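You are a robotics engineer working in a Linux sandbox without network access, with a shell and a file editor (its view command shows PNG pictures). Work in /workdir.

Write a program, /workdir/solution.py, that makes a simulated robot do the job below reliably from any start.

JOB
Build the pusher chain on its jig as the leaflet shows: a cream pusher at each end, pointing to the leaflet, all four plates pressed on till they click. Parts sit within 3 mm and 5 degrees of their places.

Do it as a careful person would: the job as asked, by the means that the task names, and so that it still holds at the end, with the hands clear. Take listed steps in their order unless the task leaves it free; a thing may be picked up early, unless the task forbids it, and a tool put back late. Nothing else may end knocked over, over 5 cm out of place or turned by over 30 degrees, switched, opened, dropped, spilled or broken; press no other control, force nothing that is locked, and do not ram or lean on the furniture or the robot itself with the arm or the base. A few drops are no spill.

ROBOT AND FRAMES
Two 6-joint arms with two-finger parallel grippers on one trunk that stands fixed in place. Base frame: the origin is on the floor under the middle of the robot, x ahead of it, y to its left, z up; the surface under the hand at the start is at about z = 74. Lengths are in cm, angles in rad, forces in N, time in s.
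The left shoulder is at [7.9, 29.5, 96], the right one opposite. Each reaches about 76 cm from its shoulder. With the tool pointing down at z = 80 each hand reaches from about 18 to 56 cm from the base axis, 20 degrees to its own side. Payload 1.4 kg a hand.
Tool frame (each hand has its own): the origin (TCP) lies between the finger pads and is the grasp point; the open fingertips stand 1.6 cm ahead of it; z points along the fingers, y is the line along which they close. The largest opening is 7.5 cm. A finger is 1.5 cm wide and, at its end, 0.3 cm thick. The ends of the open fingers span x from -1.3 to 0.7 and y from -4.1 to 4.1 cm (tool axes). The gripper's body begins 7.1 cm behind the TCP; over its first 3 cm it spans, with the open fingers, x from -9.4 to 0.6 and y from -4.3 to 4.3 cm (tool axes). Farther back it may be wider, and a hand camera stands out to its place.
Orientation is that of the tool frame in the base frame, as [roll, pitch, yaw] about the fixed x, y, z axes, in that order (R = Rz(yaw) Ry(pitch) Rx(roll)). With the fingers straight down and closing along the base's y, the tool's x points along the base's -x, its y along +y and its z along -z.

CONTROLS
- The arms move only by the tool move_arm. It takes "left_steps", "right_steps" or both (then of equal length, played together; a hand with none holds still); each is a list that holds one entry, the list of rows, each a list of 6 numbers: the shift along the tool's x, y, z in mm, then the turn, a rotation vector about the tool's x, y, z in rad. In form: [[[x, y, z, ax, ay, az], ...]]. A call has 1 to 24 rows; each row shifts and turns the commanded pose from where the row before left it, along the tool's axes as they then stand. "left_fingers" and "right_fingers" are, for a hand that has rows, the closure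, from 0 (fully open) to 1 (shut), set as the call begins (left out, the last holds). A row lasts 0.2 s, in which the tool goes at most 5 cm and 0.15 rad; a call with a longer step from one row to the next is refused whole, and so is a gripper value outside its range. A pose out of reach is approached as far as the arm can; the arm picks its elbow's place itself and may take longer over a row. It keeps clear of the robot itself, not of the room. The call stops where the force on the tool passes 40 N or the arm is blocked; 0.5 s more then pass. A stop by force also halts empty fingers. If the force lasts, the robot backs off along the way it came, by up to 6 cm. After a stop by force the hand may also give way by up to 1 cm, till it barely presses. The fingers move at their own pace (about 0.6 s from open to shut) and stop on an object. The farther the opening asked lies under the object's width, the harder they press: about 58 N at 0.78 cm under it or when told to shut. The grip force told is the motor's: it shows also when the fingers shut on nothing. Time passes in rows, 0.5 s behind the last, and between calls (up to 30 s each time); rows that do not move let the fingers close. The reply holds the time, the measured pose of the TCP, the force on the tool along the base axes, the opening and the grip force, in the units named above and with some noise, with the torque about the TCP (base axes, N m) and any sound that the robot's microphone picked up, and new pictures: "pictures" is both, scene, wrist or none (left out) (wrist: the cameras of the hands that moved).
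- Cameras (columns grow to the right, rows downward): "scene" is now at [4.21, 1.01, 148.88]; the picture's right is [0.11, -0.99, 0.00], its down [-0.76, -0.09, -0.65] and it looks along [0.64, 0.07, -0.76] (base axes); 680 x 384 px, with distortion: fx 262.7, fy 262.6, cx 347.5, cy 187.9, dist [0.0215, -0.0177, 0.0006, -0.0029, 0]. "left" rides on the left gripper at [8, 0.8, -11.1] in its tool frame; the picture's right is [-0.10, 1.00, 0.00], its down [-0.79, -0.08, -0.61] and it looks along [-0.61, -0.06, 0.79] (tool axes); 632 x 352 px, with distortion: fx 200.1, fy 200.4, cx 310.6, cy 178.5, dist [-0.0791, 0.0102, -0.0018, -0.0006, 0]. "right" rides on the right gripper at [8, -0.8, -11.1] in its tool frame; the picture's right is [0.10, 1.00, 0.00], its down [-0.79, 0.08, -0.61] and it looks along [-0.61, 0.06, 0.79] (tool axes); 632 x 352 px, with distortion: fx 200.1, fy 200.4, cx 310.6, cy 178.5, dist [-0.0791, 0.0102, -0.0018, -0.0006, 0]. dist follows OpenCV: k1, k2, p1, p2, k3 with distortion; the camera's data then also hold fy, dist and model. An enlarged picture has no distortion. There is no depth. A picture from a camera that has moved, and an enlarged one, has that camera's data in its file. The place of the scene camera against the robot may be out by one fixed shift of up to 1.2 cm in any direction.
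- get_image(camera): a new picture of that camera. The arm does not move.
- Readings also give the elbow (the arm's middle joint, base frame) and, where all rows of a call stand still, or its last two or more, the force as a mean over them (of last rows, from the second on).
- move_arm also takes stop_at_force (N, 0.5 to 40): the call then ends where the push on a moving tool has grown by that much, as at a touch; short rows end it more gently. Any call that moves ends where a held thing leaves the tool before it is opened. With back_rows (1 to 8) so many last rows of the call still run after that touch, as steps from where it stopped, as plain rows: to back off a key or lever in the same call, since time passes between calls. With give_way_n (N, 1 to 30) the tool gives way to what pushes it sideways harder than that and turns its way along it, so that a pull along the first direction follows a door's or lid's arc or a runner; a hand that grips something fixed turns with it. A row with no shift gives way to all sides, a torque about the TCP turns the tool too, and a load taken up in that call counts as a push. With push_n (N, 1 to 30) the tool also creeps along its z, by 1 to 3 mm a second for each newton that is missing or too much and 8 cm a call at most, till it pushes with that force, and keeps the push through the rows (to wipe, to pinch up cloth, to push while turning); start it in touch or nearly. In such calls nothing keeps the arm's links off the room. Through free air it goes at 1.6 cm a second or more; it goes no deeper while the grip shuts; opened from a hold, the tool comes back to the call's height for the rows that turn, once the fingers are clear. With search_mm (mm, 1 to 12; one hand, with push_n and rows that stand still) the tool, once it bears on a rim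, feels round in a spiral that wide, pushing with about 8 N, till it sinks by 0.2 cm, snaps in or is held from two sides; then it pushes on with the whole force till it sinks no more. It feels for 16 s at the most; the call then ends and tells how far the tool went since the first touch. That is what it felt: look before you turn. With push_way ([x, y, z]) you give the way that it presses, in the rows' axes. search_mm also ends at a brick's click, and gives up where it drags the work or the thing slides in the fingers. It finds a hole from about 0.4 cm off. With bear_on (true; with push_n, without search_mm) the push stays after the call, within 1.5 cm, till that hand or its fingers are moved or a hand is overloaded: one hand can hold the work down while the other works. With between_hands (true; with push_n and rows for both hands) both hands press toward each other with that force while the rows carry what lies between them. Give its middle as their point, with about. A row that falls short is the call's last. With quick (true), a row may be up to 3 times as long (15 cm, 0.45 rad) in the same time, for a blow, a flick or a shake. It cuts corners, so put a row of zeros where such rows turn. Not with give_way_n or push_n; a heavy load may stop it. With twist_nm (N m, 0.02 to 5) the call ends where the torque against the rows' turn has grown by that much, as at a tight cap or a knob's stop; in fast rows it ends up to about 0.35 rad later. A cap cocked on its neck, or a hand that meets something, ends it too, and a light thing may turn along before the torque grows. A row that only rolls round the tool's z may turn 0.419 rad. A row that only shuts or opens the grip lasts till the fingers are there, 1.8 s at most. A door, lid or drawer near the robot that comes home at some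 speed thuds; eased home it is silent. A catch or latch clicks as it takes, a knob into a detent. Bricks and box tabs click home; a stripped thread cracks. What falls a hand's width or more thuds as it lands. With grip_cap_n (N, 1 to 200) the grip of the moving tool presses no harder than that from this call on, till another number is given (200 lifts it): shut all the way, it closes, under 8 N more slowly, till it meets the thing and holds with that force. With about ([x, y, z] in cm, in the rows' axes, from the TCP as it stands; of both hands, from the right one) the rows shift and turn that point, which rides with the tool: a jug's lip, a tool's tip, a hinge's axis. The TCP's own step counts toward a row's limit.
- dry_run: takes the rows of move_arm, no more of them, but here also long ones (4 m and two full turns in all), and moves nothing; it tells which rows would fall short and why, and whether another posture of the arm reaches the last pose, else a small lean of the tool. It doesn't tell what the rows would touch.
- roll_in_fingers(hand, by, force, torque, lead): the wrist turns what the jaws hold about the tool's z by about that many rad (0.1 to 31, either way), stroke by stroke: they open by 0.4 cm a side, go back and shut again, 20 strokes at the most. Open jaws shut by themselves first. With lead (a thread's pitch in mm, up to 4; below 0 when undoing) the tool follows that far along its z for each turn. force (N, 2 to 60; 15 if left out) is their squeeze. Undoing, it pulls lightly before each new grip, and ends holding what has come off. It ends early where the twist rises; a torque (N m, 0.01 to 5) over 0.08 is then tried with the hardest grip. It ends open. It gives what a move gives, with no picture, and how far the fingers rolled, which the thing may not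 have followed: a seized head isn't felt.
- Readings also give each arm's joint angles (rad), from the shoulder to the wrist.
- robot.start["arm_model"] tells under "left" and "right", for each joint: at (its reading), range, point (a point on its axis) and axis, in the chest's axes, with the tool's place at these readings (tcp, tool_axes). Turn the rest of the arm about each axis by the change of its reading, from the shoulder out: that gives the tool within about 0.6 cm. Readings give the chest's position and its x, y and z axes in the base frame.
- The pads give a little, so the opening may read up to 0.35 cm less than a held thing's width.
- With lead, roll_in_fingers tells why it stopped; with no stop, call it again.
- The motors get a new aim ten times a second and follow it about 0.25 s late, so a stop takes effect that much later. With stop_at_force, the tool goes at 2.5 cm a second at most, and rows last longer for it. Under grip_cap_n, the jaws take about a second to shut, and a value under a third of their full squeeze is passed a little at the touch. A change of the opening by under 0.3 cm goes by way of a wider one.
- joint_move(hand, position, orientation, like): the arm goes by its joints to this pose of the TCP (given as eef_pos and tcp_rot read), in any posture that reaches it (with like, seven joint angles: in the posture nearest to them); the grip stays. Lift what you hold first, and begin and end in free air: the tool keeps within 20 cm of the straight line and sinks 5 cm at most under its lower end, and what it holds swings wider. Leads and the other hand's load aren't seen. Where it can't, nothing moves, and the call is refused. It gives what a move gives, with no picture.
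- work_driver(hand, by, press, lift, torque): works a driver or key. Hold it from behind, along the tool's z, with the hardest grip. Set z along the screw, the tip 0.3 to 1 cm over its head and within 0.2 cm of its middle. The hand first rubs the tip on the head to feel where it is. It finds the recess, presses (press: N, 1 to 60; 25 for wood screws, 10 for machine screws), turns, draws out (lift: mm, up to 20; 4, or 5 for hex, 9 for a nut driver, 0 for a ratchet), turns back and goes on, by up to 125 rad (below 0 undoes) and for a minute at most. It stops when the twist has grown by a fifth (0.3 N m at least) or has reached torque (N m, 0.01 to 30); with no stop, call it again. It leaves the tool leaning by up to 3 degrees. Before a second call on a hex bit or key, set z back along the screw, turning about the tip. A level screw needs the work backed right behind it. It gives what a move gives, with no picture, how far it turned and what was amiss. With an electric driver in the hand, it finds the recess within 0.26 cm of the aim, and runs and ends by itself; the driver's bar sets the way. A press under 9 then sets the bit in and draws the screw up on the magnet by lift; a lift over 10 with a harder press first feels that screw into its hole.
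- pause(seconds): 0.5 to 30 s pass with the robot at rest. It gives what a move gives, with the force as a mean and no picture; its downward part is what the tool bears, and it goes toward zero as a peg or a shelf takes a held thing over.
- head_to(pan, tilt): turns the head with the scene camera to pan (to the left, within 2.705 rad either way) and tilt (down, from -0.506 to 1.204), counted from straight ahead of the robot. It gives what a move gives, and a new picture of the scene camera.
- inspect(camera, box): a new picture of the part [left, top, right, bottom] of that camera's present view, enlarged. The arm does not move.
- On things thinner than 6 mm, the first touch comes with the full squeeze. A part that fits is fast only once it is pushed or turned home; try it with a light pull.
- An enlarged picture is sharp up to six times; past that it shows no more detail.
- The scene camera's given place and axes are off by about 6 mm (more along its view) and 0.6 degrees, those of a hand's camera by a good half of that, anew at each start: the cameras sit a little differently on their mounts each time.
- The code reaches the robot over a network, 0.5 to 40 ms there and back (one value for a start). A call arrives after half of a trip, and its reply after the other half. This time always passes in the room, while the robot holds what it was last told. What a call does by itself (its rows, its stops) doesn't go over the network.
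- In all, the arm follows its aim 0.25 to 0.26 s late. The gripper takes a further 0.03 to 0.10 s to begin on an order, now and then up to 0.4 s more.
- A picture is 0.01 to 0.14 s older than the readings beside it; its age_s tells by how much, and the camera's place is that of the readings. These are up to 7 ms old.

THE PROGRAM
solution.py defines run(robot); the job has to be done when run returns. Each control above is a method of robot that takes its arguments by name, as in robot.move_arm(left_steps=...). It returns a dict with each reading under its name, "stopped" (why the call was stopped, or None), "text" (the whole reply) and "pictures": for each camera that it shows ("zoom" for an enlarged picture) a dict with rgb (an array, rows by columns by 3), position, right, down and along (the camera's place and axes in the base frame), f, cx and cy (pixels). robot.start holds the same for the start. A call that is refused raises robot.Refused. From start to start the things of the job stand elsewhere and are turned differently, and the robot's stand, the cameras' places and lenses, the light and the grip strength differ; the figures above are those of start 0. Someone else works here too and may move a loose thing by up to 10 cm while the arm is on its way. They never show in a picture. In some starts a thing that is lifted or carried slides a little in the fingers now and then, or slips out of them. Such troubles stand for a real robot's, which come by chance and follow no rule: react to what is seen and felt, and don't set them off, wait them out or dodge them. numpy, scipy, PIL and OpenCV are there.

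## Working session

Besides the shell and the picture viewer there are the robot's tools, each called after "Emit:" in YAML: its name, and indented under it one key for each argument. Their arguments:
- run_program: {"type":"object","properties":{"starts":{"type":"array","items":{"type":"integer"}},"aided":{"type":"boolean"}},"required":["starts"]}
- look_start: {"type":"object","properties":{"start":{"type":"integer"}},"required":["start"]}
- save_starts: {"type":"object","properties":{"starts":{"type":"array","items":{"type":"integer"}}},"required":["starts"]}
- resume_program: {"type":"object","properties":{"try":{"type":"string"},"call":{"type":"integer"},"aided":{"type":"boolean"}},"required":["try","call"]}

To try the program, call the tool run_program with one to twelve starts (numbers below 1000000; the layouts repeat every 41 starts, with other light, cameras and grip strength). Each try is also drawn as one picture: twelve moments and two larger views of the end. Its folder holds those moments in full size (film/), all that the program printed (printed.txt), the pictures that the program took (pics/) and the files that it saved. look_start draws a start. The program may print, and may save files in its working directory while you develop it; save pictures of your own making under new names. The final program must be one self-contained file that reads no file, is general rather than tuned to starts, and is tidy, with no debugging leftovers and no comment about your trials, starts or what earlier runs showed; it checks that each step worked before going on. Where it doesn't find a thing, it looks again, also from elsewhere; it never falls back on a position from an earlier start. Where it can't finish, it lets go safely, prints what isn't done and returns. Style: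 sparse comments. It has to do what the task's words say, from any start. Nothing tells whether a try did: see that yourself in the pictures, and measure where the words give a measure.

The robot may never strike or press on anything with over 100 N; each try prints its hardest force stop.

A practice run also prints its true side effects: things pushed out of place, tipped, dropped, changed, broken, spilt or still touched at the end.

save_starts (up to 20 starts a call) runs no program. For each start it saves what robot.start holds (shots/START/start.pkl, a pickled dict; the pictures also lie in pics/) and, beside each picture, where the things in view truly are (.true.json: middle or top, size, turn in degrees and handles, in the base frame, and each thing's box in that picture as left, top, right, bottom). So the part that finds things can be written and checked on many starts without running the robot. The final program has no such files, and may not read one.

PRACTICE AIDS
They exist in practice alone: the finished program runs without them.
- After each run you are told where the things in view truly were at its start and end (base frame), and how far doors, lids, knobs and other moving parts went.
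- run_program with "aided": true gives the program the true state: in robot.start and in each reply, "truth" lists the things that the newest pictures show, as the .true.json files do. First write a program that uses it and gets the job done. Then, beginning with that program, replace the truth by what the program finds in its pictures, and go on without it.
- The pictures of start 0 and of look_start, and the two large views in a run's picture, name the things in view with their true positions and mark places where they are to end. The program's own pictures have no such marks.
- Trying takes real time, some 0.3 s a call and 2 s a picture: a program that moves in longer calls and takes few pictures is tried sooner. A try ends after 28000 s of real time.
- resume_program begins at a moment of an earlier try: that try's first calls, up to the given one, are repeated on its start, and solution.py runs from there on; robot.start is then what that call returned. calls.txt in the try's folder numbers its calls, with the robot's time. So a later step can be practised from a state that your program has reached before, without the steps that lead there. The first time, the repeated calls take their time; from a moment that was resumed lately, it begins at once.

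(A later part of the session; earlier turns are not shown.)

Emit:
run_program:
  starts: [8,14,2,18,68,109,27,0,3,5,1,10]
  aided: true

```text
start 8: the program ran to its end; ended at 328 s after 156 calls; force stops 0; side effects: none; picture: runs/024_start8/film.png
truly, at the start (base frame, cm): pin link middle [60.0, 41.3, 75.4], turned 95.0 degrees; inner link middle [44.9, -13.3, 74.9], turned 24.0 degrees; pin link middle [45.2, 24.7, 75.4], turned -160.0 degrees; inner link middle [38.8, -34.0, 74.9], turned -100.0 degrees; pin link middle [48.6, 35.8, 75.4], turned 56.0 degrees; inner link middle [33.8, -20.4, 74.9], turned 44.0 degrees; pin link middle [43.8, 43.1, 75.4], turned 1.0 degrees; inner link middle [55.6, -15.3, 74.9], turned 34.0 degrees; pusher plate middle [31.6, 4.9, 74.7], turned -27.0 degrees; plain plate middle [31.7, 18.9, 74.2], turned 69.0 degrees; plain plate middle [31.8, -13.7, 74.2], turned 101.0 degrees; pusher plate middle [31.9, -5.6, 75.4], turned 102.0 degrees
truly, at the end (base frame, cm): pin link middle [60.0, 41.3, 75.4], turned 95.0 degrees; inner link middle [44.9, -13.3, 74.9], turned 24.0 degrees; pin link middle [45.2, 24.7, 75.4], turned -160.0 degrees; inner link middle [38.8, -34.0, 74.9], turned -100.0 degrees; pin link middle [48.6, 35.8, 75.4], turned 56.0 degrees; inner link middle [33.8, -20.4, 74.9], turned 44.0 degrees; pin link middle [43.8, 43.1, 75.4], turned 1.0 degrees; inner link middle [55.6, -15.3, 74.9], turned 34.0 degrees; pusher plate middle [31.6, 4.9, 74.7], turned -27.0 degrees; plain plate middle [29.8, 19.7, 74.2], turned 68.0 degrees; plain plate middle [31.5, -12.4, 74.2], turned 102.0 degrees; pusher plate middle [31.9, -5.6, 75.4], turned 102.0 degrees

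start 14: the program ran to its end; ended at 222 s after 92 calls; force stops 0; side effects: none; picture: runs/024_start14/film.png
truly, at the start (base frame, cm): pin link middle [37.8, 24.8, 75.4], turned -29.0 degrees; inner link middle [21.4, -35.6, 74.9], turned 119.0 degrees; pin link middle [39.6, 19.8, 75.4], turned 2.0 degrees; inner link middle [45.6, -44.4, 74.9], turned -136.0 degrees; pin link middle [30.0, 12.7, 75.4], turned -19.0 degrees; inner link middle [30.7, -30.9, 74.9], turned 96.0 degrees; pin link middle [48.8, 38.0, 75.4], turned -117.0 degrees; inner link middle [28.6, -45.6, 74.9], turned 75.0 degrees; pusher plate middle [43.1, 3.5, 76.1], turned -103.0 degrees; plain plate middle [36.4, 8.6, 74.2], turned -61.0 degrees; plain plate middle [37.8, -21.4, 75.1], turned -145.0 degrees; pusher plate middle [33.5, -11.8, 75.3], turned -35.0 degrees; leaflet middle [65.8, -17.4, 87.3], turned -92.0 degrees
truly, at the end (base frame, cm): pin link middle [37.8, 24.8, 75.4], turned -29.0 degrees; inner link middle [21.4, -35.6, 74.9], turned 119.0 degrees; pin link middle [39.6, 19.8, 75.4], turned 2.0 degrees; inner link middle [45.6, -44.4, 74.9], turned -136.0 degrees; pin link middle [30.0, 12.7, 75.4], turned -19.0 degrees; inner link middle [30.7, -30.9, 74.9], turned 96.0 degrees; pin link middle [48.8, 38.0, 75.4], turned -117.0 degrees; inner link middle [28.6, -45.6, 74.9], turned 75.0 degrees; pusher plate middle [43.1, 3.5, 76.1], turned -103.0 degrees; plain plate middle [36.4, 8.6, 74.2], turned -61.0 degrees; plain plate middle [37.8, -21.4, 75.1], turned -145.0 degrees; pusher plate middle [33.5, -11.8, 75.3], turned -35.0 degrees

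start 2: the program ran to its end; ended at 277 s after 151 calls; force stops 0; side effects: none; picture: runs/024_start2/film.png
truly, at the start (base frame, cm): pin link middle [35.6, 33.9, 75.4], turned -106.0 degrees; inner link middle [52.1, -34.2, 74.9], turned 73.0 degrees; pin link middle [54.9, 35.8, 75.4], turned 143.0 degrees; inner link middle [41.1, -23.9, 74.9], turned -124.0 degrees; pin link middle [65.7, 11.1, 75.4], turned 177.0 degrees; inner link middle [41.3, -35.4, 74.9], turned -178.0 degrees; pin link middle [42.4, 47.5, 75.4], turned 48.0 degrees; inner link middle [52.5, -18.2, 74.9], turned 1.0 degrees; pusher plate middle [30.7, 5.8, 74.8], turned 33.0 degrees; plain plate middle [39.4, 22.3, 74.2], turned 0.0 degrees; plain plate middle [52.7, -4.8, 75.6], turned 37.0 degrees; pusher plate middle [35.8, -4.8, 76.3], turned -32.0 degrees
truly, at the end (base frame, cm): pin link middle [35.6, 33.9, 75.4], turned -106.0 degrees; inner link middle [52.1, -34.2, 74.9], turned 73.0 degrees; pin link middle [54.9, 35.8, 75.4], turned 143.0 degrees; inner link middle [41.1, -23.9, 74.9], turned -124.0 degrees; pin link middle [65.7, 11.1, 75.4], turned 177.0 degrees; inner link middle [41.3, -35.4, 74.9], turned -178.0 degrees; pin link middle [42.4, 47.5, 75.4], turned 48.0 degrees; inner link middle [52.5, -18.2, 74.9], turned 1.0 degrees; pusher plate middle [30.7, 5.8, 74.8], turned 33.0 degrees; plain plate middle [39.4, 22.6, 74.2], turned 0.0 degrees; plain plate middle [52.7, -4.8, 75.6], turned 37.0 degrees; pusher plate middle [35.8, -4.8, 76.3], turned -32.0 degrees

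start 18: the program ran to its end; ended at 357 s after 196 calls; force stops 0; side effects: none; picture: runs/024_start18/film.png
truly, at the start (base frame, cm): pin link middle [35.0, 25.5, 75.4], turned -172.0 degrees; inner link middle [68.2, -47.8, 74.9], turned -153.0 degrees; pin link middle [45.9, 16.9, 75.4], turned -160.0 degrees; inner link middle [43.0, -35.3, 74.9], turned -19.0 degrees; pin link middle [54.2, 32.7, 75.4], turned 148.0 degrees; inner link middle [34.7, -47.8, 74.9], turned -142.0 degrees; pin link middle [36.3, 14.1, 75.4], turned 69.0 degrees; inner link middle [56.9, -31.4, 74.9], turned 179.0 degrees; pusher plate middle [49.7, -1.5, 75.9], turned -99.0 degrees; plain plate middle [54.0, 5.8, 75.6], turned -170.0 degrees; plain plate middle [51.7, -16.7, 75.7], turned 135.0 degrees; pusher plate middle [49.5, -13.5, 75.9], turned -103.0 degrees
truly, at the end (base frame, cm): pin link middle [35.0, 25.5, 75.4], turned -172.0 degrees; inner link middle [68.2, -47.8, 74.9], turned -153.0 degrees; pin link middle [45.9, 16.9, 75.4], turned -160.0 degrees; inner link middle [43.0, -35.3, 74.9], turned -19.0 degrees; pin link middle [54.2, 32.7, 75.4], turned 148.0 degrees; inner link middle [34.7, -47.8, 74.9], turned -142.0 degrees; pin link middle [36.3, 14.1, 75.4], turned 69.0 degrees; inner link middle [56.9, -31.4, 74.9], turned 179.0 degrees; pusher plate middle [49.7, -1.5, 75.9], turned -99.0 degrees; plain plate middle [52.7, 6.7, 75.6], turned -170.0 degrees; plain plate middle [51.2, -16.8, 75.6], turned 134.0 degrees; pusher plate middle [49.5, -13.5, 75.9], turned -103.0 degrees

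start 68: the program ran to its end; ended at 1221 s after 905 calls; force stops 0; side effects: none; picture: runs/024_start68/film.png
truly, at the start (base frame, cm): pin link middle [47.2, 17.4, 75.4], turned -68.0 degrees; inner link middle [41.0, -37.5, 74.9], turned 58.0 degrees; pin link middle [34.3, 20.4, 75.4], turned -8.0 degrees; inner link middle [37.0, -49.3, 74.9], turned 81.0 degrees; pin link middle [39.3, 33.5, 75.4], turned 92.0 degrees; inner link middle [33.4, -29.0, 74.9], turned -30.0 degrees; pin link middle [38.7, 26.8, 75.4], turned -167.0 degrees; inner link middle [57.3, -42.1, 74.9], turned -47.0 degrees; pusher plate middle [40.6, -6.5, 76.1], turned 61.0 degrees; plain plate middle [36.8, 10.6, 74.2], turned 101.0 degrees; plain plate middle [43.0, -21.5, 75.5], turned -122.0 degrees; pusher plate middle [24.9, -13.0, 75.5], turned -114.0 degrees; leaflet middle [68.2, -9.2, 87.3], turned -101.0 degrees
truly, at the end (base frame, cm): pin link middle [42.5, 0.3, 76.6], turned -90.0 degrees; inner link middle [42.5, -10.4, 76.4], turned -90.0 degrees; pin link middle [42.5, 7.6, 76.6], turned 91.0 degrees; inner link middle [42.5, -17.5, 76.4], turned -90.0 degrees; pin link middle [42.5, -6.8, 76.6], turned 89.0 degrees; inner link middle [42.5, -3.2, 76.4], turned 90.0 degrees; pin link middle [42.5, -14.0, 76.6], turned -89.0 degrees; inner link middle [42.6, 4.0, 76.4], turned 90.0 degrees; pusher plate middle [45.3, -13.9, 78.0], turned -89.0 degrees; plain plate middle [42.5, 0.3, 77.5], turned 90.0 degrees; plain plate middle [42.5, -6.8, 77.5], turned 89.0 degrees; pusher plate middle [45.4, 7.6, 78.0], turned -89.0 degrees

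start 109: the program ran to its end; ended at 1200 s after 909 calls; force stops 0; side effects: none; picture: runs/024_start109/film.png
truly, at the start (base frame, cm): pin link middle [47.2, 17.4, 75.4], turned -68.0 degrees; inner link middle [41.0, -37.5, 74.9], turned 58.0 degrees; pin link middle [34.3, 20.4, 75.4], turned -8.0 degrees; inner link middle [37.0, -49.3, 74.9], turned 81.0 degrees; pin link middle [39.3, 33.5, 75.4], turned 92.0 degrees; inner link middle [33.4, -29.0, 74.9], turned -30.0 degrees; pin link middle [38.7, 26.8, 75.4], turned -167.0 degrees; inner link middle [57.3, -42.1, 74.9], turned -47.0 degrees; pusher plate middle [40.6, -6.5, 76.1], turned 61.0 degrees; plain plate middle [36.8, 10.6, 74.2], turned 101.0 degrees; plain plate middle [43.0, -21.5, 75.5], turned -122.0 degrees; pusher plate middle [24.9, -13.0, 75.5], turned -114.0 degrees; leaflet middle [68.2, -9.2, 87.3], turned -101.0 degrees
truly, at the end (base frame, cm): pin link middle [42.5, 7.6, 76.6], turned -90.0 degrees; inner link middle [42.5, -10.4, 76.4], turned -90.0 degrees; pin link middle [42.5, 0.4, 76.6], turned 90.0 degrees; inner link middle [42.5, -17.5, 76.4], turned -90.0 degrees; pin link middle [42.5, -14.0, 76.6], turned 90.0 degrees; inner link middle [42.5, -3.2, 76.4], turned 90.0 degrees; pin link middle [42.5, -6.8, 76.6], turned -91.0 degrees; inner link middle [42.5, 4.0, 76.4], turned 90.0 degrees; pusher plate middle [45.3, -13.9, 78.0], turned -90.0 degrees; plain plate middle [42.5, 0.4, 77.5], turned 90.0 degrees; plain plate middle [42.5, -6.8, 77.5], turned -92.0 degrees; pusher plate middle [45.4, 7.6, 78.0], turned -89.0 degrees

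start 27: the program ran to its end; ended at 450 s after 232 calls; force stops 0; side effects: none; picture: runs/024_start27/film.png
truly, at the start (base frame, cm): pin link middle [47.2, 17.4, 75.4], turned -68.0 degrees; inner link middle [41.0, -37.5, 74.9], turned 58.0 degrees; pin link middle [34.3, 20.4, 75.4], turned -8.0 degrees; inner link middle [37.0, -49.3, 74.9], turned 81.0 degrees; pin link middle [39.3, 33.5, 75.4], turned 92.0 degrees; inner link middle [33.4, -29.0, 74.9], turned -30.0 degrees; pin link middle [38.7, 26.8, 75.4], turned -167.0 degrees; inner link middle [57.3, -42.1, 74.9], turned -47.0 degrees; pusher plate middle [40.6, -6.5, 76.1], turned 61.0 degrees; plain plate middle [36.8, 10.6, 74.2], turned 101.0 degrees; plain plate middle [43.0, -21.5, 75.5], turned -122.0 degrees; pusher plate middle [24.9, -13.0, 75.5], turned -114.0 degrees; leaflet middle [68.2, -9.2, 87.3], turned -101.0 degrees
truly, at the end (base frame, cm): pin link middle [47.2, 17.4, 75.4], turned -68.0 degrees; inner link middle [41.0, -37.5, 74.9], turned 58.0 degrees; pin link middle [34.3, 20.4, 75.4], turned -8.0 degrees; inner link middle [37.0, -49.3, 74.9], turned 81.0 degrees; pin link middle [39.3, 33.5, 75.4], turned 92.0 degrees; inner link middle [33.4, -29.0, 74.9], turned -30.0 degrees; pin link middle [38.7, 26.8, 75.4], turned -167.0 degrees; inner link middle [57.3, -42.1, 74.9], turned -47.0 degrees; pusher plate middle [40.6, -6.5, 76.1], turned 61.0 degrees; plain plate middle [36.5, 10.7, 74.2], turned 101.0 degrees; plain plate middle [43.2, -21.4, 75.6], turned -122.0 degrees; pusher plate middle [24.9, -13.0, 75.5], turned -114.0 degrees

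start 0: the program ran to its end; ended at 1478 s after 1066 calls; force stops 0; side effects: none; picture: runs/024_start0/film.png
truly, at the start (base frame, cm): pin link middle [31.7, 25.1, 75.4], turned 135.0 degrees; inner link middle [47.7, -40.1, 74.9], turned 69.0 degrees; pin link middle [46.0, 16.8, 75.4], turned 84.0 degrees; inner link middle [44.2, -21.2, 74.9], turned -47.0 degrees; pin link middle [38.1, 37.5, 75.4], turned -14.0 degrees; inner link middle [54.1, -23.8, 74.9], turned 153.0 degrees; pin link middle [62.4, 34.4, 75.4], turned -69.0 degrees; inner link middle [32.9, -39.9, 74.9], turned -83.0 degrees; pusher plate middle [39.3, 4.0, 76.3], turned -90.0 degrees; plain plate middle [32.1, 6.8, 74.2], turned 69.0 degrees; plain plate middle [45.8, -10.8, 75.1], turned 177.0 degrees; pusher plate middle [37.5, -8.5, 76.2], turned 21.0 degrees
truly, at the end (base frame, cm): pin link middle [52.5, 12.5, 76.6], turned 90.0 degrees; inner link middle [52.5, -5.4, 76.4], turned -92.0 degrees; pin link middle [52.5, -1.8, 76.6], turned 90.0 degrees; inner link middle [52.5, -12.6, 76.4], turned -90.0 degrees; pin link middle [52.5, 5.3, 76.6], turned -90.0 degrees; inner link middle [52.5, 1.8, 76.4], turned 89.0 degrees; pin link middle [52.5, -9.0, 76.6], turned -90.0 degrees; inner link middle [52.5, 8.9, 76.4], turned 91.0 degrees; pusher plate middle [55.3, 12.5, 78.0], turned -90.0 degrees; plain plate middle [52.5, 5.3, 77.5], turned -90.0 degrees; plain plate middle [52.5, -1.8, 77.5], turned 90.0 degrees; pusher plate middle [55.3, -8.9, 78.0], turned -89.0 degrees

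start 3: the program ran to its end; ended at 2202 s after 1398 calls; force stops 1, the hardest at 40 N; side effects: none; picture: runs/024_start3/film.png
truly, at the start (base frame, cm): pin link middle [62.9, 25.6, 75.4], turned 148.0 degrees; inner link middle [45.6, -19.0, 74.9], turned -165.0 degrees; pin link middle [48.4, 21.2, 75.4], turned -86.0 degrees; inner link middle [55.5, -31.5, 74.9], turned 179.0 degrees; pin link middle [41.0, 25.6, 75.4], turned 74.0 degrees; inner link middle [44.7, -32.6, 74.9], turned 131.0 degrees; pin link middle [33.3, 40.5, 75.4], turned -9.0 degrees; inner link middle [38.4, -33.9, 74.9], turned -108.0 degrees; pusher plate middle [41.3, 8.1, 75.5], turned -72.0 degrees; plain plate middle [31.7, 18.7, 74.2], turned -73.0 degrees; plain plate middle [51.9, -10.0, 75.6], turned 85.0 degrees; pusher plate middle [39.5, -7.3, 75.8], turned -91.0 degrees
truly, at the end (base frame, cm): pin link middle [52.5, -9.0, 76.6], turned 90.0 degrees; inner link middle [52.5, -12.5, 76.4], turned 90.0 degrees; pin link middle [52.5, -1.8, 76.6], turned -90.0 degrees; inner link middle [52.5, 1.8, 76.4], turned -89.0 degrees; pin link middle [52.5, 12.5, 76.6], turned 90.0 degrees; inner link middle [52.5, 8.9, 76.4], turned 89.0 degrees; pin link middle [52.5, 5.4, 76.6], turned 90.0 degrees; inner link middle [52.5, -5.4, 76.4], turned 90.0 degrees; pusher plate middle [55.4, 12.5, 78.0], turned -89.0 degrees; plain plate middle [52.5, 5.4, 77.5], turned 90.0 degrees; plain plate middle [52.5, -1.8, 77.5], turned 90.0 degrees; pusher plate middle [55.4, -9.0, 78.0], turned -90.0 degrees

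start 5: the program ran to its end; ended at 1616 s after 1077 calls; force stops 0; side effects: none; picture: runs/024_start5/film.png
truly, at the start (base frame, cm): pin link middle [26.2, 23.9, 75.4], turned 94.0 degrees; inner link middle [34.7, -34.4, 74.9], turned -43.0 degrees; pin link middle [22.1, 21.2, 75.4], turned -87.0 degrees; inner link middle [31.7, -18.7, 74.9], turned 12.0 degrees; pin link middle [32.8, 41.1, 75.4], turned -84.0 degrees; inner link middle [23.9, -39.1, 74.9], turned 108.0 degrees; pin link middle [38.1, 48.8, 75.4], turned 166.0 degrees; inner link middle [29.0, -26.3, 74.9], turned 49.0 degrees; pusher plate middle [42.5, 5.6, 76.1], turned -71.0 degrees; plain plate middle [43.9, 18.6, 75.6], turned -138.0 degrees; plain plate middle [44.3, -10.3, 75.6], turned 98.0 degrees; pusher plate middle [32.2, -2.2, 75.3], turned -75.0 degrees
truly, at the end (base frame, cm): pin link middle [42.5, -4.0, 76.6], turned 91.0 degrees; inner link middle [42.5, -7.6, 76.4], turned 89.0 degrees; pin link middle [42.5, 3.2, 76.6], turned -90.0 degrees; inner link middle [42.5, 6.8, 76.4], turned 90.0 degrees; pin link middle [42.5, 10.4, 76.6], turned -90.0 degrees; inner link middle [42.5, 14.0, 76.4], turned 89.0 degrees; pin link middle [42.6, 17.6, 76.6], turned 90.0 degrees; inner link middle [42.5, -0.4, 76.4], turned 90.0 degrees; pusher plate middle [45.4, 17.6, 78.0], turned -90.0 degrees; plain plate middle [42.5, 10.4, 77.5], turned 90.0 degrees; plain plate middle [42.5, 3.2, 77.5], turned -90.0 degrees; pusher plate middle [45.3, -4.0, 78.0], turned -89.0 degrees

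start 1: the program ran to its end; ended at 1550 s after 1067 calls; force stops 0; side effects: none; picture: runs/024_start1/film.png
truly, at the start (base frame, cm): pin link middle [30.5, 27.5, 75.4], turned -104.0 degrees; inner link middle [51.0, -34.7, 74.9], turned -44.0 degrees; pin link middle [55.3, 29.2, 75.4], turned 170.0 degrees; inner link middle [45.4, -25.3, 74.9], turned 156.0 degrees; pin link middle [34.3, 43.2, 75.4], turned 80.0 degrees; inner link middle [47.7, -19.2, 74.9], turned 28.0 degrees; pin link middle [46.4, 43.0, 75.4], turned 45.0 degrees; inner link middle [39.1, -13.6, 74.9], turned -66.0 degrees; pusher plate middle [31.5, 8.9, 75.3], turned 91.0 degrees; plain plate middle [29.4, 14.2, 75.3], turned 178.0 degrees; plain plate middle [31.1, -18.1, 74.2], turned 75.0 degrees; pusher plate middle [33.6, 0.2, 76.1], turned 18.0 degrees
truly, at the end (base frame, cm): pin link middle [47.5, -4.0, 76.6], turned -90.0 degrees; inner link middle [47.5, -0.4, 76.4], turned 90.0 degrees; pin link middle [47.5, 3.2, 76.6], turned -90.0 degrees; inner link middle [47.5, 14.0, 76.4], turned -90.0 degrees; pin link middle [47.5, 10.4, 76.6], turned 90.0 degrees; inner link middle [47.5, 6.8, 76.4], turned 90.0 degrees; pin link middle [47.5, 17.6, 76.6], turned 91.0 degrees; inner link middle [47.5, -7.5, 76.4], turned 90.0 degrees; pusher plate middle [50.4, 17.6, 78.0], turned -90.0 degrees; plain plate middle [47.5, 10.4, 77.5], turned 90.0 degrees; plain plate middle [47.5, 3.2, 77.5], turned 90.0 degrees; pusher plate middle [50.4, -4.0, 78.0], turned -90.0 degrees

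start 10: the program ran to its end; ended at 1635 s after 1152 calls; force stops 0; side effects: none; picture: runs/024_start10/film.png
truly, at the start (base frame, cm): pin link middle [45.5, 31.1, 75.4], turned 25.0 degrees; inner link middle [46.2, -28.6, 74.9], turned 74.0 degrees; pin link middle [34.8, 23.3, 75.4], turned 52.0 degrees; inner link middle [38.2, -19.1, 74.9], turned -111.0 degrees; pin link middle [50.7, 38.6, 75.4], turned -80.0 degrees; inner link middle [45.4, -35.8, 74.9], turned 42.0 degrees; pin link middle [43.1, 38.1, 75.4], turned -45.0 degrees; inner link middle [55.6, -27.9, 74.9], turned -67.0 degrees; pusher plate middle [40.1, 11.2, 75.7], turned 118.0 degrees; plain plate middle [47.8, 12.7, 74.8], turned -90.0 degrees; plain plate middle [44.5, -8.9, 74.6], turned 170.0 degrees; pusher plate middle [35.2, -3.4, 75.5], turned 73.0 degrees
truly, at the end (base frame, cm): pin link middle [52.5, 17.5, 76.6], turned 90.0 degrees; inner link middle [52.5, -0.4, 76.4], turned -90.0 degrees; pin link middle [52.5, -4.0, 76.6], turned 89.0 degrees; inner link middle [52.5, 6.8, 76.4], turned 90.0 degrees; pin link middle [52.5, 3.2, 76.6], turned -90.0 degrees; inner link middle [52.5, -7.6, 76.4], turned 90.0 degrees; pin link middle [52.5, 10.4, 76.6], turned -91.0 degrees; inner link middle [52.5, 13.9, 76.4], turned 90.0 degrees; pusher plate middle [55.4, 17.5, 78.0], turned -90.0 degrees; plain plate middle [52.5, 3.2, 77.5], turned 90.0 degrees; plain plate middle [52.5, 10.4, 77.5], turned -91.0 degrees; pusher plate middle [55.3, -4.1, 78.0], turned -91.0 degrees
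```

```bash
cd /workdir; for s in 8 14 2 18 27; do echo "--- $s"; grep -E 'SLIDE|slide |TRUTH|Setback|no slides|CRASH' runs/024_start$s/log.txt | cut -c1-150; done; for s in 68 109; do echo "--- $s"; grep -E '== plain|slide |Setback' runs/024_start$s/log.txt | cut -c1-150; done
```

```text
--- 8
TRUTH [31.7, 18.9, 74.2] yaw 69.0; [31.8, -13.7, 74.2] yaw 101.0;
== SLIDE right [ 30.11 -13.61  74.05] by [-0.02  3.    0.  ] pitch 1 tool x [ 0.2  -0.98] cost 3.5
slide from [ 0.06  0.73  0.04  0.05  0.06 -0.15] F [-0.7  -0.08  8.8 ]
slide to [ -1.64 -16.29   0.59  -3.66  -0.03  -0.88] F [-0.7 -3.7  5.6]
TRUTH [31.7, 18.9, 74.2] yaw 69.0; [31.5, -12.4, 74.2] yaw 102.0;
== SLIDE left [29.92 19.39 74.07] by [-2.13  2.11  0.  ] pitch 1 tool x [0.36 0.93] cost 3.5
slide from [-0.4  -0.06 -0.05  0.1   0.   -0.02] F [-1.79  0.96  9.53]
slide to [ 15.76 -13.59  -0.16  -2.7   -3.27  -0.95] F [ 1.3 -3.7  4.3]
TRUTH [31.0, 19.8, 74.2] yaw 70.0; [31.5, -12.4, 74.2] yaw 102.0;
== SLIDE left [29.18 20.33 74.06] by [-3.   -0.02  0.  ] pitch 1 tool x [0.34 0.94] cost 3.5
slide from [ 1.01 -0.36  0.41 -0.08 -0.2  -0.25] F [-1.04 -1.37  8.31]
slide to [15.51 -3.6   0.12 -0.6  -2.93 -0.37] F [3.3 0.3 2.9]
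TRUTH [29.8, 19.7, 74.2] yaw 68.0; [31.5, -12.4, 74.2] yaw 102.0;
CRASH Traceback (most recent call last):
--- 14
TRUTH [36.4, 8.6, 74.2] yaw -61.0; [37.8, -21.4, 75.1] yaw -145.0;
CRASH Traceback (most recent call last):
--- 2
TRUTH [39.4, 22.3, 74.2] yaw 0.0; [52.7, -4.8, 75.6] yaw 37.0;
== SLIDE left [39.37 22.87 74.05] by [0.01 1.5  0.  ] pitch 1 tool x [-1.    0.01] cost 3.5
slide from [ 0.68  0.38  0.23  0.09 -0.07 -0.02] F [-0.7   0.39  6.42]
slide to [ 1.41 -9.2  -0.25 -1.86 -0.21  0.2 ] F [ 1.6 -2.2  3.6]
TRUTH [39.4, 22.6, 74.2] yaw 0.0; [52.7, -4.8, 75.6] yaw 37.0;
no slides
TRUTH [39.4, 22.6, 74.2] yaw 0.0; [52.7, -4.8, 75.6] yaw 37.0;
no slides
TRUTH [39.4, 22.6, 74.2] yaw 0.0; [52.7, -4.8, 75.6] yaw 37.0;
no slides
TRUTH [39.4, 22.6, 74.2] yaw 0.0; [52.7, -4.8, 75.6] yaw 37.0;
no slides
TRUTH [39.4, 22.6, 74.2] yaw 0.0; [52.7, -4.8, 75.6] yaw 37.0;
no slides
TRUTH [39.4, 22.6, 74.2] yaw 0.0; [52.7, -4.8, 75.6] yaw 37.0;
--- 18
TRUTH [54.0, 5.8, 75.6] yaw -170.0; [51.7, -16.7, 75.7] yaw 135.0;
== SLIDE right [ 53.11 -16.67  75.58] by [-1.5  -0.01  0.  ] pitch 3 tool x [-0.69 -0.72] cost 3.7
slide from [-0.53 -0.52  0.43  0.36 -0.16 -0.13] F [2.73 1.46 5.12]
slide to [12.38 -0.36  1.21  1.2  -2.57 -0.06] F [4.5 1.2 2.6]
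TRUTH [54.0, 5.8, 75.6] yaw -170.0; [51.5, -16.8, 75.7] yaw 135.0;
no slides
TRUTH [54.0, 5.8, 75.6] yaw -170.0; [51.5, -16.8, 75.7] yaw 135.0;
== SLIDE left [55.11  6.17 75.65] by [-1.07  1.05  0.  ] pitch 22 tool x [-0.91 -0.18] cost 4.2
slide from [ 1.34 -1.05  0.02  0.08  0.02  0.04] F [-0.84  1.12  2.65]
slide to [ 6.94 -7.8   0.5  -0.47 -1.16  0.08] F [ 3.6 -3.2  2.1]
TRUTH [53.5, 6.1, 75.6] yaw -169.0; [51.5, -16.8, 75.7] yaw 135.0;
== SLIDE right [ 52.98 -16.84  75.67] by [-1.5  -0.01  0.  ] pitch 10 tool x [-0.69 -0.7 ] cost 4.4
slide from [-1.67 -0.86 -0.2   0.11  0.23  0.02] F [0.26 0.09 6.01]
slide to [11.42 -0.19  0.24  0.97 -2.39  0.13] F [ 4.2 -0.2  3.5]
TRUTH [53.5, 6.1, 75.6] yaw -169.0; [51.2, -16.8, 75.6] yaw 134.0;
== SLIDE left [54.68  6.56 75.61] by [-1.07  1.05  0.  ] pitch 22 tool x [-0.91 -0.18] cost 4.6
slide from [ 2.08 -0.61  0.51 -0.08 -0.25  0.11] F [-3.55  2.71  4.73]
slide to [ 9.88 -8.34  0.48 -1.06 -2.23  0.17] F [ 3.4 -2.5  2.1]
TRUTH [52.7, 6.7, 75.6] yaw -170.0; [51.2, -16.8, 75.6] yaw 134.0;
no slides
TRUTH [52.7, 6.7, 75.6] yaw -170.0; [51.2, -16.8, 75.6] yaw 134.0;
--- 27
TRUTH [36.8, 10.6, 74.2] yaw 101.0; [43.0, -21.5, 75.5] yaw -122.0;
== SLIDE left [35.99 10.71 74.01] by [-1.06  1.06  0.  ] pitch 8 tool x [-0.2   0.97] cost 3.6
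slide from [ 0.91 -0.66  0.26 -0.27  0.17  0.13] F [-1.15 -0.04  5.5 ]
slide to [10.12 -9.98  0.3  -1.65 -1.63  0.19] F [ 1.2 -3.   4.1]
TRUTH [36.7, 10.7, 74.2] yaw 101.0; [43.0, -21.5, 75.5] yaw -122.0;
== SLIDE left [35.86 10.8  73.97] by [-1.06  1.06  0.  ] pitch 8 tool x [-0.19  0.97] cost 4.0
slide from [ 2.21 -1.08  0.9  -0.31 -0.4  -0.03] F [-0.88 -0.14  5.52]
slide to [ 11.33 -10.13   0.98  -1.92  -2.42  -0.07] F [ 2.4 -3.3  3.3]
TRUTH [36.7, 10.8, 74.2] yaw 101.0; [43.0, -21.5, 75.5] yaw -122.0;
== SLIDE right [ 42.26 -21.74  75.42] by [1.06 1.06 0.  ] pitch 7 tool x [-0.85  0.52] cost 3.5
slide from [-1.22  0.5   0.65  0.29 -0.01  0.34] F [-0.04  0.09  6.12]
slide to [-10.42  -8.74   0.66  -0.24   1.92   0.28] F [-3.  -3.   6.3]
TRUTH [36.7, 10.8, 74.2] yaw 101.0; [43.2, -21.4, 75.6] yaw -122.0;
== SLIDE left [35.92 10.8  73.97] by [-1.5  0.   0. ] pitch 1 tool x [-0.2   0.98] cost 3.9
slide from [ 0.94  0.29  0.9  -0.19  0.17  0.18] F [ 1.79 -1.61  6.74]
slide to [12.18 -0.48  0.87 -0.44 -1.94 -0.14] F [ 3.6 -0.9  3.1]
TRUTH [36.5, 10.7, 74.2] yaw 101.0; [43.2, -21.4, 75.6] yaw -122.0;
== SLIDE right [ 42.38 -21.59  75.46] by [1.06 1.06 0.  ] pitch 7 tool x [-0.52 -0.85] cost 4.4
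slide from [-0.04  0.87  0.34 -0.36 -0.13  0.35] F [-0.69 -0.4   6.3 ]
slide to [-9.55 -7.88  0.58 -1.22  2.07 -0.34] F [-3.7 -2.9  6. ]
TRUTH [36.5, 10.7, 74.2] yaw 101.0; [43.2, -21.4, 75.6] yaw -122.0;
== SLIDE left [35.74 10.76 73.98] by [-1.06 -1.06  0.  ] pitch 2 tool x [-0.2   0.98] cost 4.0
slide from [ 1.06  1.16  0.8  -0.01 -0.12  0.19] F [-2.07  0.06  6.33]
slide to [ 9.54 10.2   0.4   1.43 -1.37  0.42] F [2.3 1.3 5.7]
TRUTH [36.5, 10.7, 74.2] yaw 101.0; [43.2, -21.4, 75.6] yaw -122.0;
--- 68
== plain plate [ 42.05 -21.81] right w1.8/1.8 pitch 6 to [ 34.87 -24.93  74.  ] cost 2.1
== plain plate [ 35.4  -24.82] right w1.8/1.8 pitch 1 to 3.6 cost 0.3
== plain plate [36.06 10.43] left w0.0/0.0 pitch 8 to [35.   11.5  74.04] cost 4.0
slide from [ 1.55  0.07  0.65 -0.12 -0.18 -0.1 ] F [ 1.04 -0.34  7.59]
slide to [11.11 -8.33  0.88 -1.87 -2.03  0.29] F [ 3.5 -2.3  4.8]
== plain plate [36.03 10.43] left w0.0/0.0 pitch 9 to [34.96  9.37 74.03] cost 6.0
slide from [ 2.16 -0.47  1.02 -0.3  -0.36 -0.06] F [-2.42  1.62  6.66]
slide to [ 9.4   4.87  1.08  0.38 -1.46 -0.08] F [2.6 1.  3.7]
== plain plate [35.58 10.37] left w1.8/1.8 pitch 22 to -3.6 cost 6.2
--- 109
== plain plate [ 43.28 -22.37] right w1.8/1.8 pitch 6 to [ 45.01 -26.74  74.  ] cost 2.1
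== plain plate [ 45.04 -26.71] right w1.8/1.8 pitch 0 to 3.6 cost 0.3
== plain plate [37.23 10.1 ] left w0.0/0.0 pitch 7 to [36.17 11.16 74.01] cost 4.0
slide from [ 0.73 -0.64  0.7  -0.07 -0.2  -0.23] F [-2.06  0.88  6.17]
slide to [10.51 -9.05  0.7  -1.69 -1.9   0.03] F [ 4.2 -3.5  2.6]
== plain plate [37.15 10.08] left w0.0/0.0 pitch 8 to [36.08  9.02 74.03] cost 6.0
slide from [ 0.03  0.73  0.65  0.1   0.37 -0.24] F [-2.49  1.21  5.98]
slide to [ 7.07  5.78  0.53  0.86 -0.45 -0.25] F [0.9 0.9 4.5]
== plain plate [36.96  9.7 ] left w0.0/0.0 pitch 0 to [35.89  8.64 74.06] cost 7.1
slide from [-0.47  0.83  0.35  0.51  0.32  0.15] F [-1.17  0.72  6.7 ]
slide to [ 8.26  8.94  0.41  2.09 -1.13  0.27] F [1.3 1.4 5. ]
== plain plate [36.85  9.6 ] left w1.8/1.8 pitch 15 to -3.6 cost 6.1
```

```bash
cd /workdir && for s in 0 3 5 1 10; do echo "--- $s"; grep -E 'DROP|Setback|NOT SEAT|STOP|CRASH|Not done|AGAIN|chain is built|blocked' runs/024_start$s/log.txt | cut -c1-130 | uniq -c; done
```

```text
--- 0
      1 DROP 1 pin link lay_table at [40.09 23.85 77.63]
      1 Setback: the held thing left the tool
      1 DROP 2 pin link lay_jig at [55.13  2.88 81.53]
      1 Setback: the held thing left the tool
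      1 DROP 3 inner link lay_jig at [51.43  6.07 80.15]
      1 Setback: the held thing left the tool
      1 Setback: no hand can get at one plain plate
      1 The chain is built, and all four plates have clicked.
--- 3
      1 DROP 1 pin link lay_jig at [52.67  8.77 79.31]
      1 Setback: the held thing left the tool
      1 DROP 2 inner link lay_jig at [ 50.02 -13.53  81.13]
      1 Setback: the held thing left the tool
      1 DROP 3 inner link lay_rack at [42.59  7.99 79.29]
      1 Setback: the held thing left the tool
      1 Setback: one plain plate is not where it was seen
      2 Setback: the fingers have missed the plain plate
      1 Setback: one plain plate is not where it was seen
      1 STOP stopped in row 1 (left hand): the force on the tool passed its limit at 40 N (the readings are from after the stop); the comm
      1 Setback: the left arm fell short: stopped in row 1 (left hand): the force on the tool passed its limit at 40 N (the readings are f
      1 The chain is built, and all four plates have clicked.
--- 5
      1 DROP 1 pin link lay_rack at [34.99 -3.7  79.43]
      1 Setback: the held thing left the tool
      1 DROP 2 inner link lay_rack at [27.87 -8.64 79.59]
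      1 Setback: the held thing left the tool
      1 DROP 3 inner link lay_jig at [42.31  0.78 81.63]
      1 Setback: the held thing left the tool
      1 The chain is built, and all four plates have clicked.
--- 1
      1 DROP 1 pin link lay_jig at [ 44.85 -10.22  80.48]
      1 Setback: the held thing left the tool
      1 DROP 2 pin link lay_rack at [35.99 18.85 79.01]
      1 Setback: the held thing left the tool
      1 blocked [2.09 0.17 6.48]
      1 Setback: the fingers do not get round the pin link
      1 DROP 3 inner link lay_jig at [50.32 10.7  81.48]
      1 Setback: the held thing left the tool
      1 The chain is built, and all four plates have clicked.
--- 10
      1 DROP 1 pin link h2 at [51.88 17.94 76.05]
      1 NOT SEATED
      1 Setback: the held thing left the tool
      1 DROP 2 pin link carry at [51.82 20.53 79.36]
      1 NOT SEATED
      1 Setback: the held thing left the tool
      1 DROP 3 inner link carry at [ 49.95 -13.79  79.43]
      1 NOT SEATED
      1 Setback: the held thing left the tool
      1 DROP 4 inner link h1 at [51.88 -7.53 80.21]
      1 NOT SEATED
      1 Setback: the held thing left the tool
      1 DROP 5 plain plate h1 at [51.86 10.62 80.14]
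      1 NOT SEATED
      1 Setback: the held thing left the tool
      1 DROP 6 pusher plate carry at [45.75 -6.25 80.7 ]
      1 NOT SEATED
      1 Setback: the held thing left the tool
      1 The chain is built, and all four plates have clicked.
```

```bash
cd /workdir && grep -vE 'servo|trim|learn' runs/024_start3/log.txt | awk '/DROP 3/{f=1} f' | grep -nE '== |Setback|TRUTH|locate plain|part plain|shut|STOP|in hand|blocked' | cut -c1-190 | tail -62
```

```text
76:  part plain plate [49.89  0.55 75.99] tilt 59 score 0.67
77:TRUTH [52.5, -12.5, 76.4] tilt 0 yaw 90.0; [55.5, -31.5, 74.9] tilt 0 yaw 179.0; [45.5, 4.1, 75.1] tilt 87 yaw -156.0; [52.5, -5.4, 76.4] tilt 0 yaw 90.0;
80:[99] locate plain plate [0.81] ends 0.50 face 0.70 share 0.80 tilt 55.3 z 76.20 d [-1.47 -4.76  2.02 -0.39 -3.58  0.37]
81:== inner link [45.49  4.59] left w1.8/1.8 pitch 7 to [46.61 17.66 74.9 ] cost 7.8
83:shut gap 1.71 for 1.8 touches False miss [-1.1   0.41 -0.86 -0.12  0.17  0.08] F [0.23 0.15 1.14]
84:[101] in hand 0.62 share 0.54 gap 1.71 d [-0.89 -0.07 -0.07 -0.32 -0.75  0.54]
85:[102] in hand 0.44 share 0.54 gap 1.71 d [-0.26  0.02  0.44  0.27  0.28 -0.09]
94:  part plain plate [ 55.37 -20.78  74.03] tilt 1 score 0.98
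95:  part plain plate [32.11 18.24 74.67] tilt 49 score 0.95
96:TRUTH [52.5, -12.5, 76.4] tilt 0 yaw 90.0; [55.5, -31.5, 74.9] tilt 0 yaw 179.0; [45.7, 17.4, 74.9] tilt 90 yaw 120.0; [52.5, -5.4, 76.4] tilt 0 yaw 90.0;
98:== inner link [46.84 17.61] left w5.4/5.4 pitch 37 to [44.4  18.88 74.34] cost 2.0
100:STOP stopped in row 1 (left hand): the force on the tool passed its limit at 40 N (the readings are from after the stop); the commanded pose is now the measured one [0.47 0.63 2.01 0.08 
101:Setback: the left arm fell short: stopped in row 1 (left hand): the force on the tool passed its limit at 40 N (the readings are from after the stop); the commanded pose is now the measu
110:  part plain plate [ 55.37 -20.78  74.03] tilt 1 score 0.98
111:  part plain plate [32.11 18.24 74.67] tilt 49 score 0.95
112:TRUTH [52.5, -12.5, 76.4] tilt 0 yaw 90.0; [55.5, -31.5, 74.9] tilt 0 yaw 179.0; [45.9, 17.3, 74.9] tilt 90 yaw 120.0; [52.5, -5.4, 76.4] tilt 0 yaw 90.0;
114:== inner link [47.05 17.51] left w5.4/5.4 pitch 38 to [45.34 20.06 74.34] cost 4.2
116:shut gap 5.14 for 5.4 touches False miss [ 3.11 -2.28  2.06 -0.13 -0.64 -0.43] F [-6.61 -0.14 13.2 ]
117:[107] in hand 0.67 share 0.96 gap 5.14 d [ 1.54  0.64  1.59  3.39  0.8  -3.62]
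118:[108] in hand 0.87 share 0.96 gap 5.14 d [-0.16  0.07  0.2   0.21  0.48  0.05]
127:  part plain plate [ 55.37 -20.78  74.02] tilt 1 score 0.98
128:  part plain plate [32.1  18.24 74.69] tilt 49 score 0.95
129:TRUTH [52.5, -12.5, 76.4] tilt 0 yaw 90.0; [55.5, -31.5, 74.9] tilt 0 yaw 179.0; [45.1, 20.6, 74.9] tilt 180 yaw -29.0; [52.5, -5.4, 76.4] tilt 0 yaw 90.0;
131:== inner link [45.51 20.34] left w1.8/1.8 pitch 8 to -7.200000000000001 cost 0.2
133:shut gap 1.65 for 1.8 touches False miss [ 0.85  0.53  0.98 -0.1   0.19 -0.13] F [-2.12  0.25  1.31]
134:[111] in hand 0.59 share 0.66 gap 1.65 d [-0.05 -0.25  0.96 -0.78 -0.31 -0.09]
135:[112] in hand 0.73 share 0.65 gap 1.65 d [ 0.04 -0.07 -0.13 -0.64  0.23 -0.1 ]
137:[114] in hand 0.73 share 0.65 gap 1.65 d [-0.28 -0.05  0.53 -0.1  -0.45 -0.07]
151:== inner link [ 55.89 -32.2 ] right w5.4/5.4 pitch 30 to 0.0 cost 3.4
153:shut gap 5.14 for 5.4 touches False miss [ 0.1   0.54  0.38 -0.44 -0.25  0.06] F [-0.26  0.33  1.73]
154:[120] in hand 0.80 share 0.87 gap 5.14 d [-0.57  0.14  1.1   0.21  0.49 -0.19]
155:[121] in hand 0.76 share 0.87 gap 5.14 d [ 0.58  0.05 -0.93  0.35  0.78  0.27]
157:[123] in hand 0.78 share 0.87 gap 5.14 d [-0.11  0.05  0.17  0.09 -0.09  0.05]
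178:  part plain plate [ 55.37 -20.78  74.03] tilt 1 score 0.98
179:  part plain plate [32.11 18.24 74.68] tilt 49 score 0.95
180:TRUTH [31.7, 18.7, 74.2] tilt 0 yaw -73.0; [54.9, -20.3, 74.2] tilt 0 yaw 15.0;
181:[127] locate plain plate [0.99] ends 0.99 face 1.00 share 1.00 tilt 0.4 z 74.14 d [-1.52 -2.34  1.14 -0.99  0.1   0.01]
182:== plain plate [ 55.21 -21.01] right w1.8/1.8 pitch 30 to 3.6 cost 2.8
183:[128] locate plain plate [0.99] ends 0.98 face 1.00 share 1.00 tilt 0.4 z 74.09 d [-0.33  0.78 -0.55  0.12  0.12  0.16]
184:shut gap 1.65 for 1.8 touches True miss [ 4.18  1.5   1.62  0.16 -1.19  0.29] F [-2.54 -0.65  5.75]
185:[129] in hand 0.96 share 0.75 gap 1.65 d [ 1.47 -0.37  1.76 -1.62  0.27  1.1 ]
186:[130] in hand 0.68 share 0.75 gap 1.65 d [-0.18 -0.14  0.4  -0.31 -0.02  0.27]
188:[132] in hand 0.76 share 0.74 gap 1.65 d [ 0.16 -0.15 -0.29 -0.44  0.09  0.53]
196:[136] locate plain plate [0.87 0.99] ends 0.98 face 1.00 share 1.00 tilt 1.9 z 74.14 d [  1.11   0.8   -5.35 -11.59  48.14   0.92]
197:[137] locate plain plate [0.98] ends 0.98 face 0.90 share 1.00 tilt 0.7 z 73.95 d [-2.7   1.38 -1.92 -1.39 -0.12 -0.54]
198:== plain plate [31.95 18.45] left w1.8/1.8 pitch 8 to -3.6 cost 0.6
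199:[138] locate plain plate [0.93] ends 0.87 face 0.70 share 1.00 tilt 0.8 z 73.93 d [-0.33  0.89 -0.17 -0.17  0.17  0.03]
200:shut gap 1.65 for 1.8 touches True miss [ 2.14  0.4   1.01  0.66 -0.54  0.24] F [-1.11  0.19  9.82]
201:[139] in hand 0.89 share 0.66 gap 1.65 d [-0.37  0.05  1.54  0.46  0.    0.45]
202:[140] in hand 0.90 share 0.66 gap 1.65 d [-0.01 -0.04 -0.09 -0.13  0.37  0.02]
204:[142] in hand 0.92 share 0.66 gap 1.65 d [-0.01 -0.01  0.36  0.16 -0.71 -0.21]
216:TRUTH [41.6, 7.9, 75.4] tilt 14 yaw -73.0; [39.5, -7.3, 75.8] tilt 13 yaw -91.0;
218:== pusher plate [39.22  6.8 ] left w1.2/1.2 pitch 5 to -10.8 cost 0.6
220:shut gap 1.08 for 1.2 touches False miss [ 0.15  0.41 -0.83  0.16  0.03  0.18] F [-1.41  1.07  0.4 ]
221:[148] in hand 0.80 share 0.83 gap 1.08 d [ 0.09  0.02 -0.33  0.41 -0.08  0.59]
222:[149] in hand 0.85 share 0.78 gap 1.08 d [ 0.18 -0.01 -0.25  0.25 -0.76  0.11]
224:[151] in hand 0.87 share 0.83 gap 1.08 d [-0.14 -0.04  0.19 -0.18  0.51 -0.11]
233:== pusher plate [37.06 -7.79] right w1.2/1.2 pitch 10 to 10.8 cost 0.8
235:shut gap 1.08 for 1.2 touches False miss [ 0.85  0.26 -0.16 -0.05 -0.39 -0.09] F [0.63 0.43 2.05]
236:[157] in hand 0.82 share 0.84 gap 1.08 d [ 1.1  -0.02 -0.11 -0.1   0.44  0.01]
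237:[158] in hand 0.79 share 0.78 gap 1.08 d [ 0.21  0.01 -0.34 -0.37 -0.32 -0.19]
239:[160] in hand 0.71 share 0.83 gap 1.08 d [-0.1   0.05  0.13 -1.08 -0.64 -0.68]
```

```bash
cd /workdir && grep -vE 'learn|trim' runs/024_start3/log.txt | awk '/DROP 3/{f=1} f' | grep -E '== |Setback|TRUTH|locate plain|part plain|shut|STOP|blocked|plain plate \[' | cut -c1-250 | head -42;  grep -B6 STOP runs/024_start3/log.txt | cut -c1-200
```

```text
Setback: the held thing left the tool
   plain plate [0.95 0.59] next 0.57
  part plain plate [32.11 18.24 74.67] tilt 49 score 0.95
  part plain plate [51.25 -1.9  77.87] tilt 17 score 0.59
TRUTH [52.5, -12.5, 76.4] tilt 0 yaw 90.0; [55.5, -31.5, 74.9] tilt 0 yaw 179.0; [45.5, 4.1, 75.1] tilt 87 yaw -156.0; [52.5, -5.4, 76.4] tilt 0 yaw 90.0;
[87] locate plain plate [0.79] ends 0.57 face 0.82 share 0.71 tilt 11.9 z 76.61 d [ 13.75  -2.59 -12.59  -8.11  -5.1  -10.94]
== plain plate [52.62 -2.16] right w1.8/1.8 pitch 17 to [ 44.75 -20.33  74.  ] cost 3.8
[88] locate plain plate [0.59] ends 0.29 face 0.77 share 0.53 tilt 14.5 z 76.13 d [ 1.76  1.34 -4.81  3.66 -0.08 -0.68]
[89] locate plain plate [0.56] ends 0.31 face 0.79 share 0.53 tilt 12.8 z 76.14 d [ 1.66  1.31 -4.67  3.18  2.02 -0.47]
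Setback: one plain plate is not where it was seen
   plain plate [0.95 0.65] next 0.5
  part plain plate [32.11 18.23 74.68] tilt 49 score 0.95
  part plain plate [52.88  4.48 75.35] tilt 15 score 0.65
TRUTH [52.5, -12.5, 76.4] tilt 0 yaw 90.0; [55.5, -31.5, 74.9] tilt 0 yaw 179.0; [45.5, 4.1, 75.1] tilt 87 yaw -156.0; [52.5, -5.4, 76.4] tilt 0 yaw 90.0;
[90] locate plain plate [0.89] ends 0.83 face 0.48 share 0.66 tilt 8.1 z 75.36 d [ 0.34  5.61  0.03  8.59 -0.4  -1.31]
== plain plate [52.91  5.04] left w1.8/1.8 pitch 21 to [46.71 19.22 74.  ] cost 4.0
[92] locate plain plate [0.95] ends 0.87 face 0.38 share 0.59 tilt 5.6 z 75.32 d [-0.45 -0.18 -0.4   4.32  0.79  0.64]
shut gap 0.63 for 1.8 touches True miss [-0.7  -1.3   2.72 -1.15  0.3  -0.38] F [-4.23  3.74 10.08]
Setback: the fingers have missed the plain plate
   plain plate [0.97 0.95] next 0.94
  part plain plate [52.95 12.18 75.41] tilt 2 score 0.97
  part plain plate [32.11 18.24 74.68] tilt 49 score 0.95
TRUTH [52.5, -12.5, 76.4] tilt 0 yaw 90.0; [55.5, -31.5, 74.9] tilt 0 yaw 179.0; [45.5, 4.1, 75.1] tilt 87 yaw -156.0; [52.5, -5.4, 76.4] tilt 0 yaw 90.0;
[93] locate plain plate [0.96] ends 0.99 face 1.00 share 0.68 tilt 0.2 z 75.40 d [ 0.24  0.75 -0.12  0.27  1.59 -0.02]
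== plain plate [52.98 12.25] left w1.8/1.8 pitch 0 to [45.82 17.84 74.  ] cost 3.1
[94] locate plain plate [0.99] ends 0.98 face 0.94 share 0.69 tilt 0.7 z 75.31 d [-0.44  0.29 -0.88 -0.41 -0.37  0.01]
shut gap 0.7 for 1.8 touches True miss [ 0.82 -1.14  3.54 -0.7  -0.19 -0.08] F [-1.26  0.79  8.37]
Setback: the fingers have missed the plain plate
   plain plate [0.95 0.59] next 0.5
  part plain plate [32.1  18.23 74.68] tilt 49 score 0.95
  part plain plate [51.25 -1.89 77.86] tilt 17 score 0.59
TRUTH [52.5, -12.5, 76.4] tilt 0 yaw 90.0; [55.5, -31.5, 74.9] tilt 0 yaw 179.0; [45.5, 4.1, 75.1] tilt 87 yaw -156.0; [52.5, -5.4, 76.4] tilt 0 yaw 90.0;
[95] locate plain plate [0.57] ends 0.15 face 0.47 share 0.87 tilt 15.8 z 78.09 d [-12.99   2.64   2.27  -1.14   2.66 -10.46]
[96] locate plain plate [0.34] ends 0.06 face 0.35 share 0.87 tilt 15.9 z 77.78 d [-6.65  0.26 -0.83 -1.14  4.02 -8.05]
Setback: one plain plate is not where it was seen
   plain plate [0.95 0.67] next 0.66
  part plain plate [32.1  18.24 74.68] tilt 50 score 0.95
  part plain plate [49.89  0.55 75.99] tilt 59 score 0.67
TRUTH [52.5, -12.5, 76.4] tilt 0 yaw 90.0; [55.5, -31.5, 74.9] tilt 0 yaw 179.0; [45.5, 4.1, 75.1] tilt 87 yaw -156.0; [52.5, -5.4, 76.4] tilt 0 yaw 90.0;
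[99] locate plain plate [0.81] ends 0.50 face 0.70 share 0.80 tilt 55.3 z 76.20 d [-1.47 -4.76  2.02 -0.39 -3.58  0.37]
== inner link [45.49  4.59] left w1.8/1.8 pitch 7 to [46.61 17.66 74.9 ] cost 7.8
shut gap 1.71 for 1.8 touches False miss [-1.1   0.41 -0.86 -0.12  0.17  0.08] F [0.23 0.15 1.14]
== inner link [46.84 17.61] left w5.4/5.4 pitch 37 to [44.4  18.88 74.34] cost 2.0
   servo 1 [-0.84 -0.35  1.42  0.12 -0.1  -0.18]
   servo 1 [-0.34 -0.08  1.44  0.22  0.04 -0.16]
[104] locate inner link [0.73] ends 0.67 face 1.00 share 1.00 tilt 90.0 z 74.89 d [ 0.13 -0.03 -0.23 -0.04 -0.04 -0.01]
   servo 0 [-0.39 -0.18 -0.52  0.16  0.05 -0.09]
   servo 4 [-0.98 -0.3  -2.5  -0.5   0.59 -0.21]
STOP stopped in row 1 (left hand): the force on the tool passed its limit at 40 N (the readings are from after the stop); the commanded pose is now the measured one [0.47 0.63 2.01 0.08 2.13 0.87] []
```

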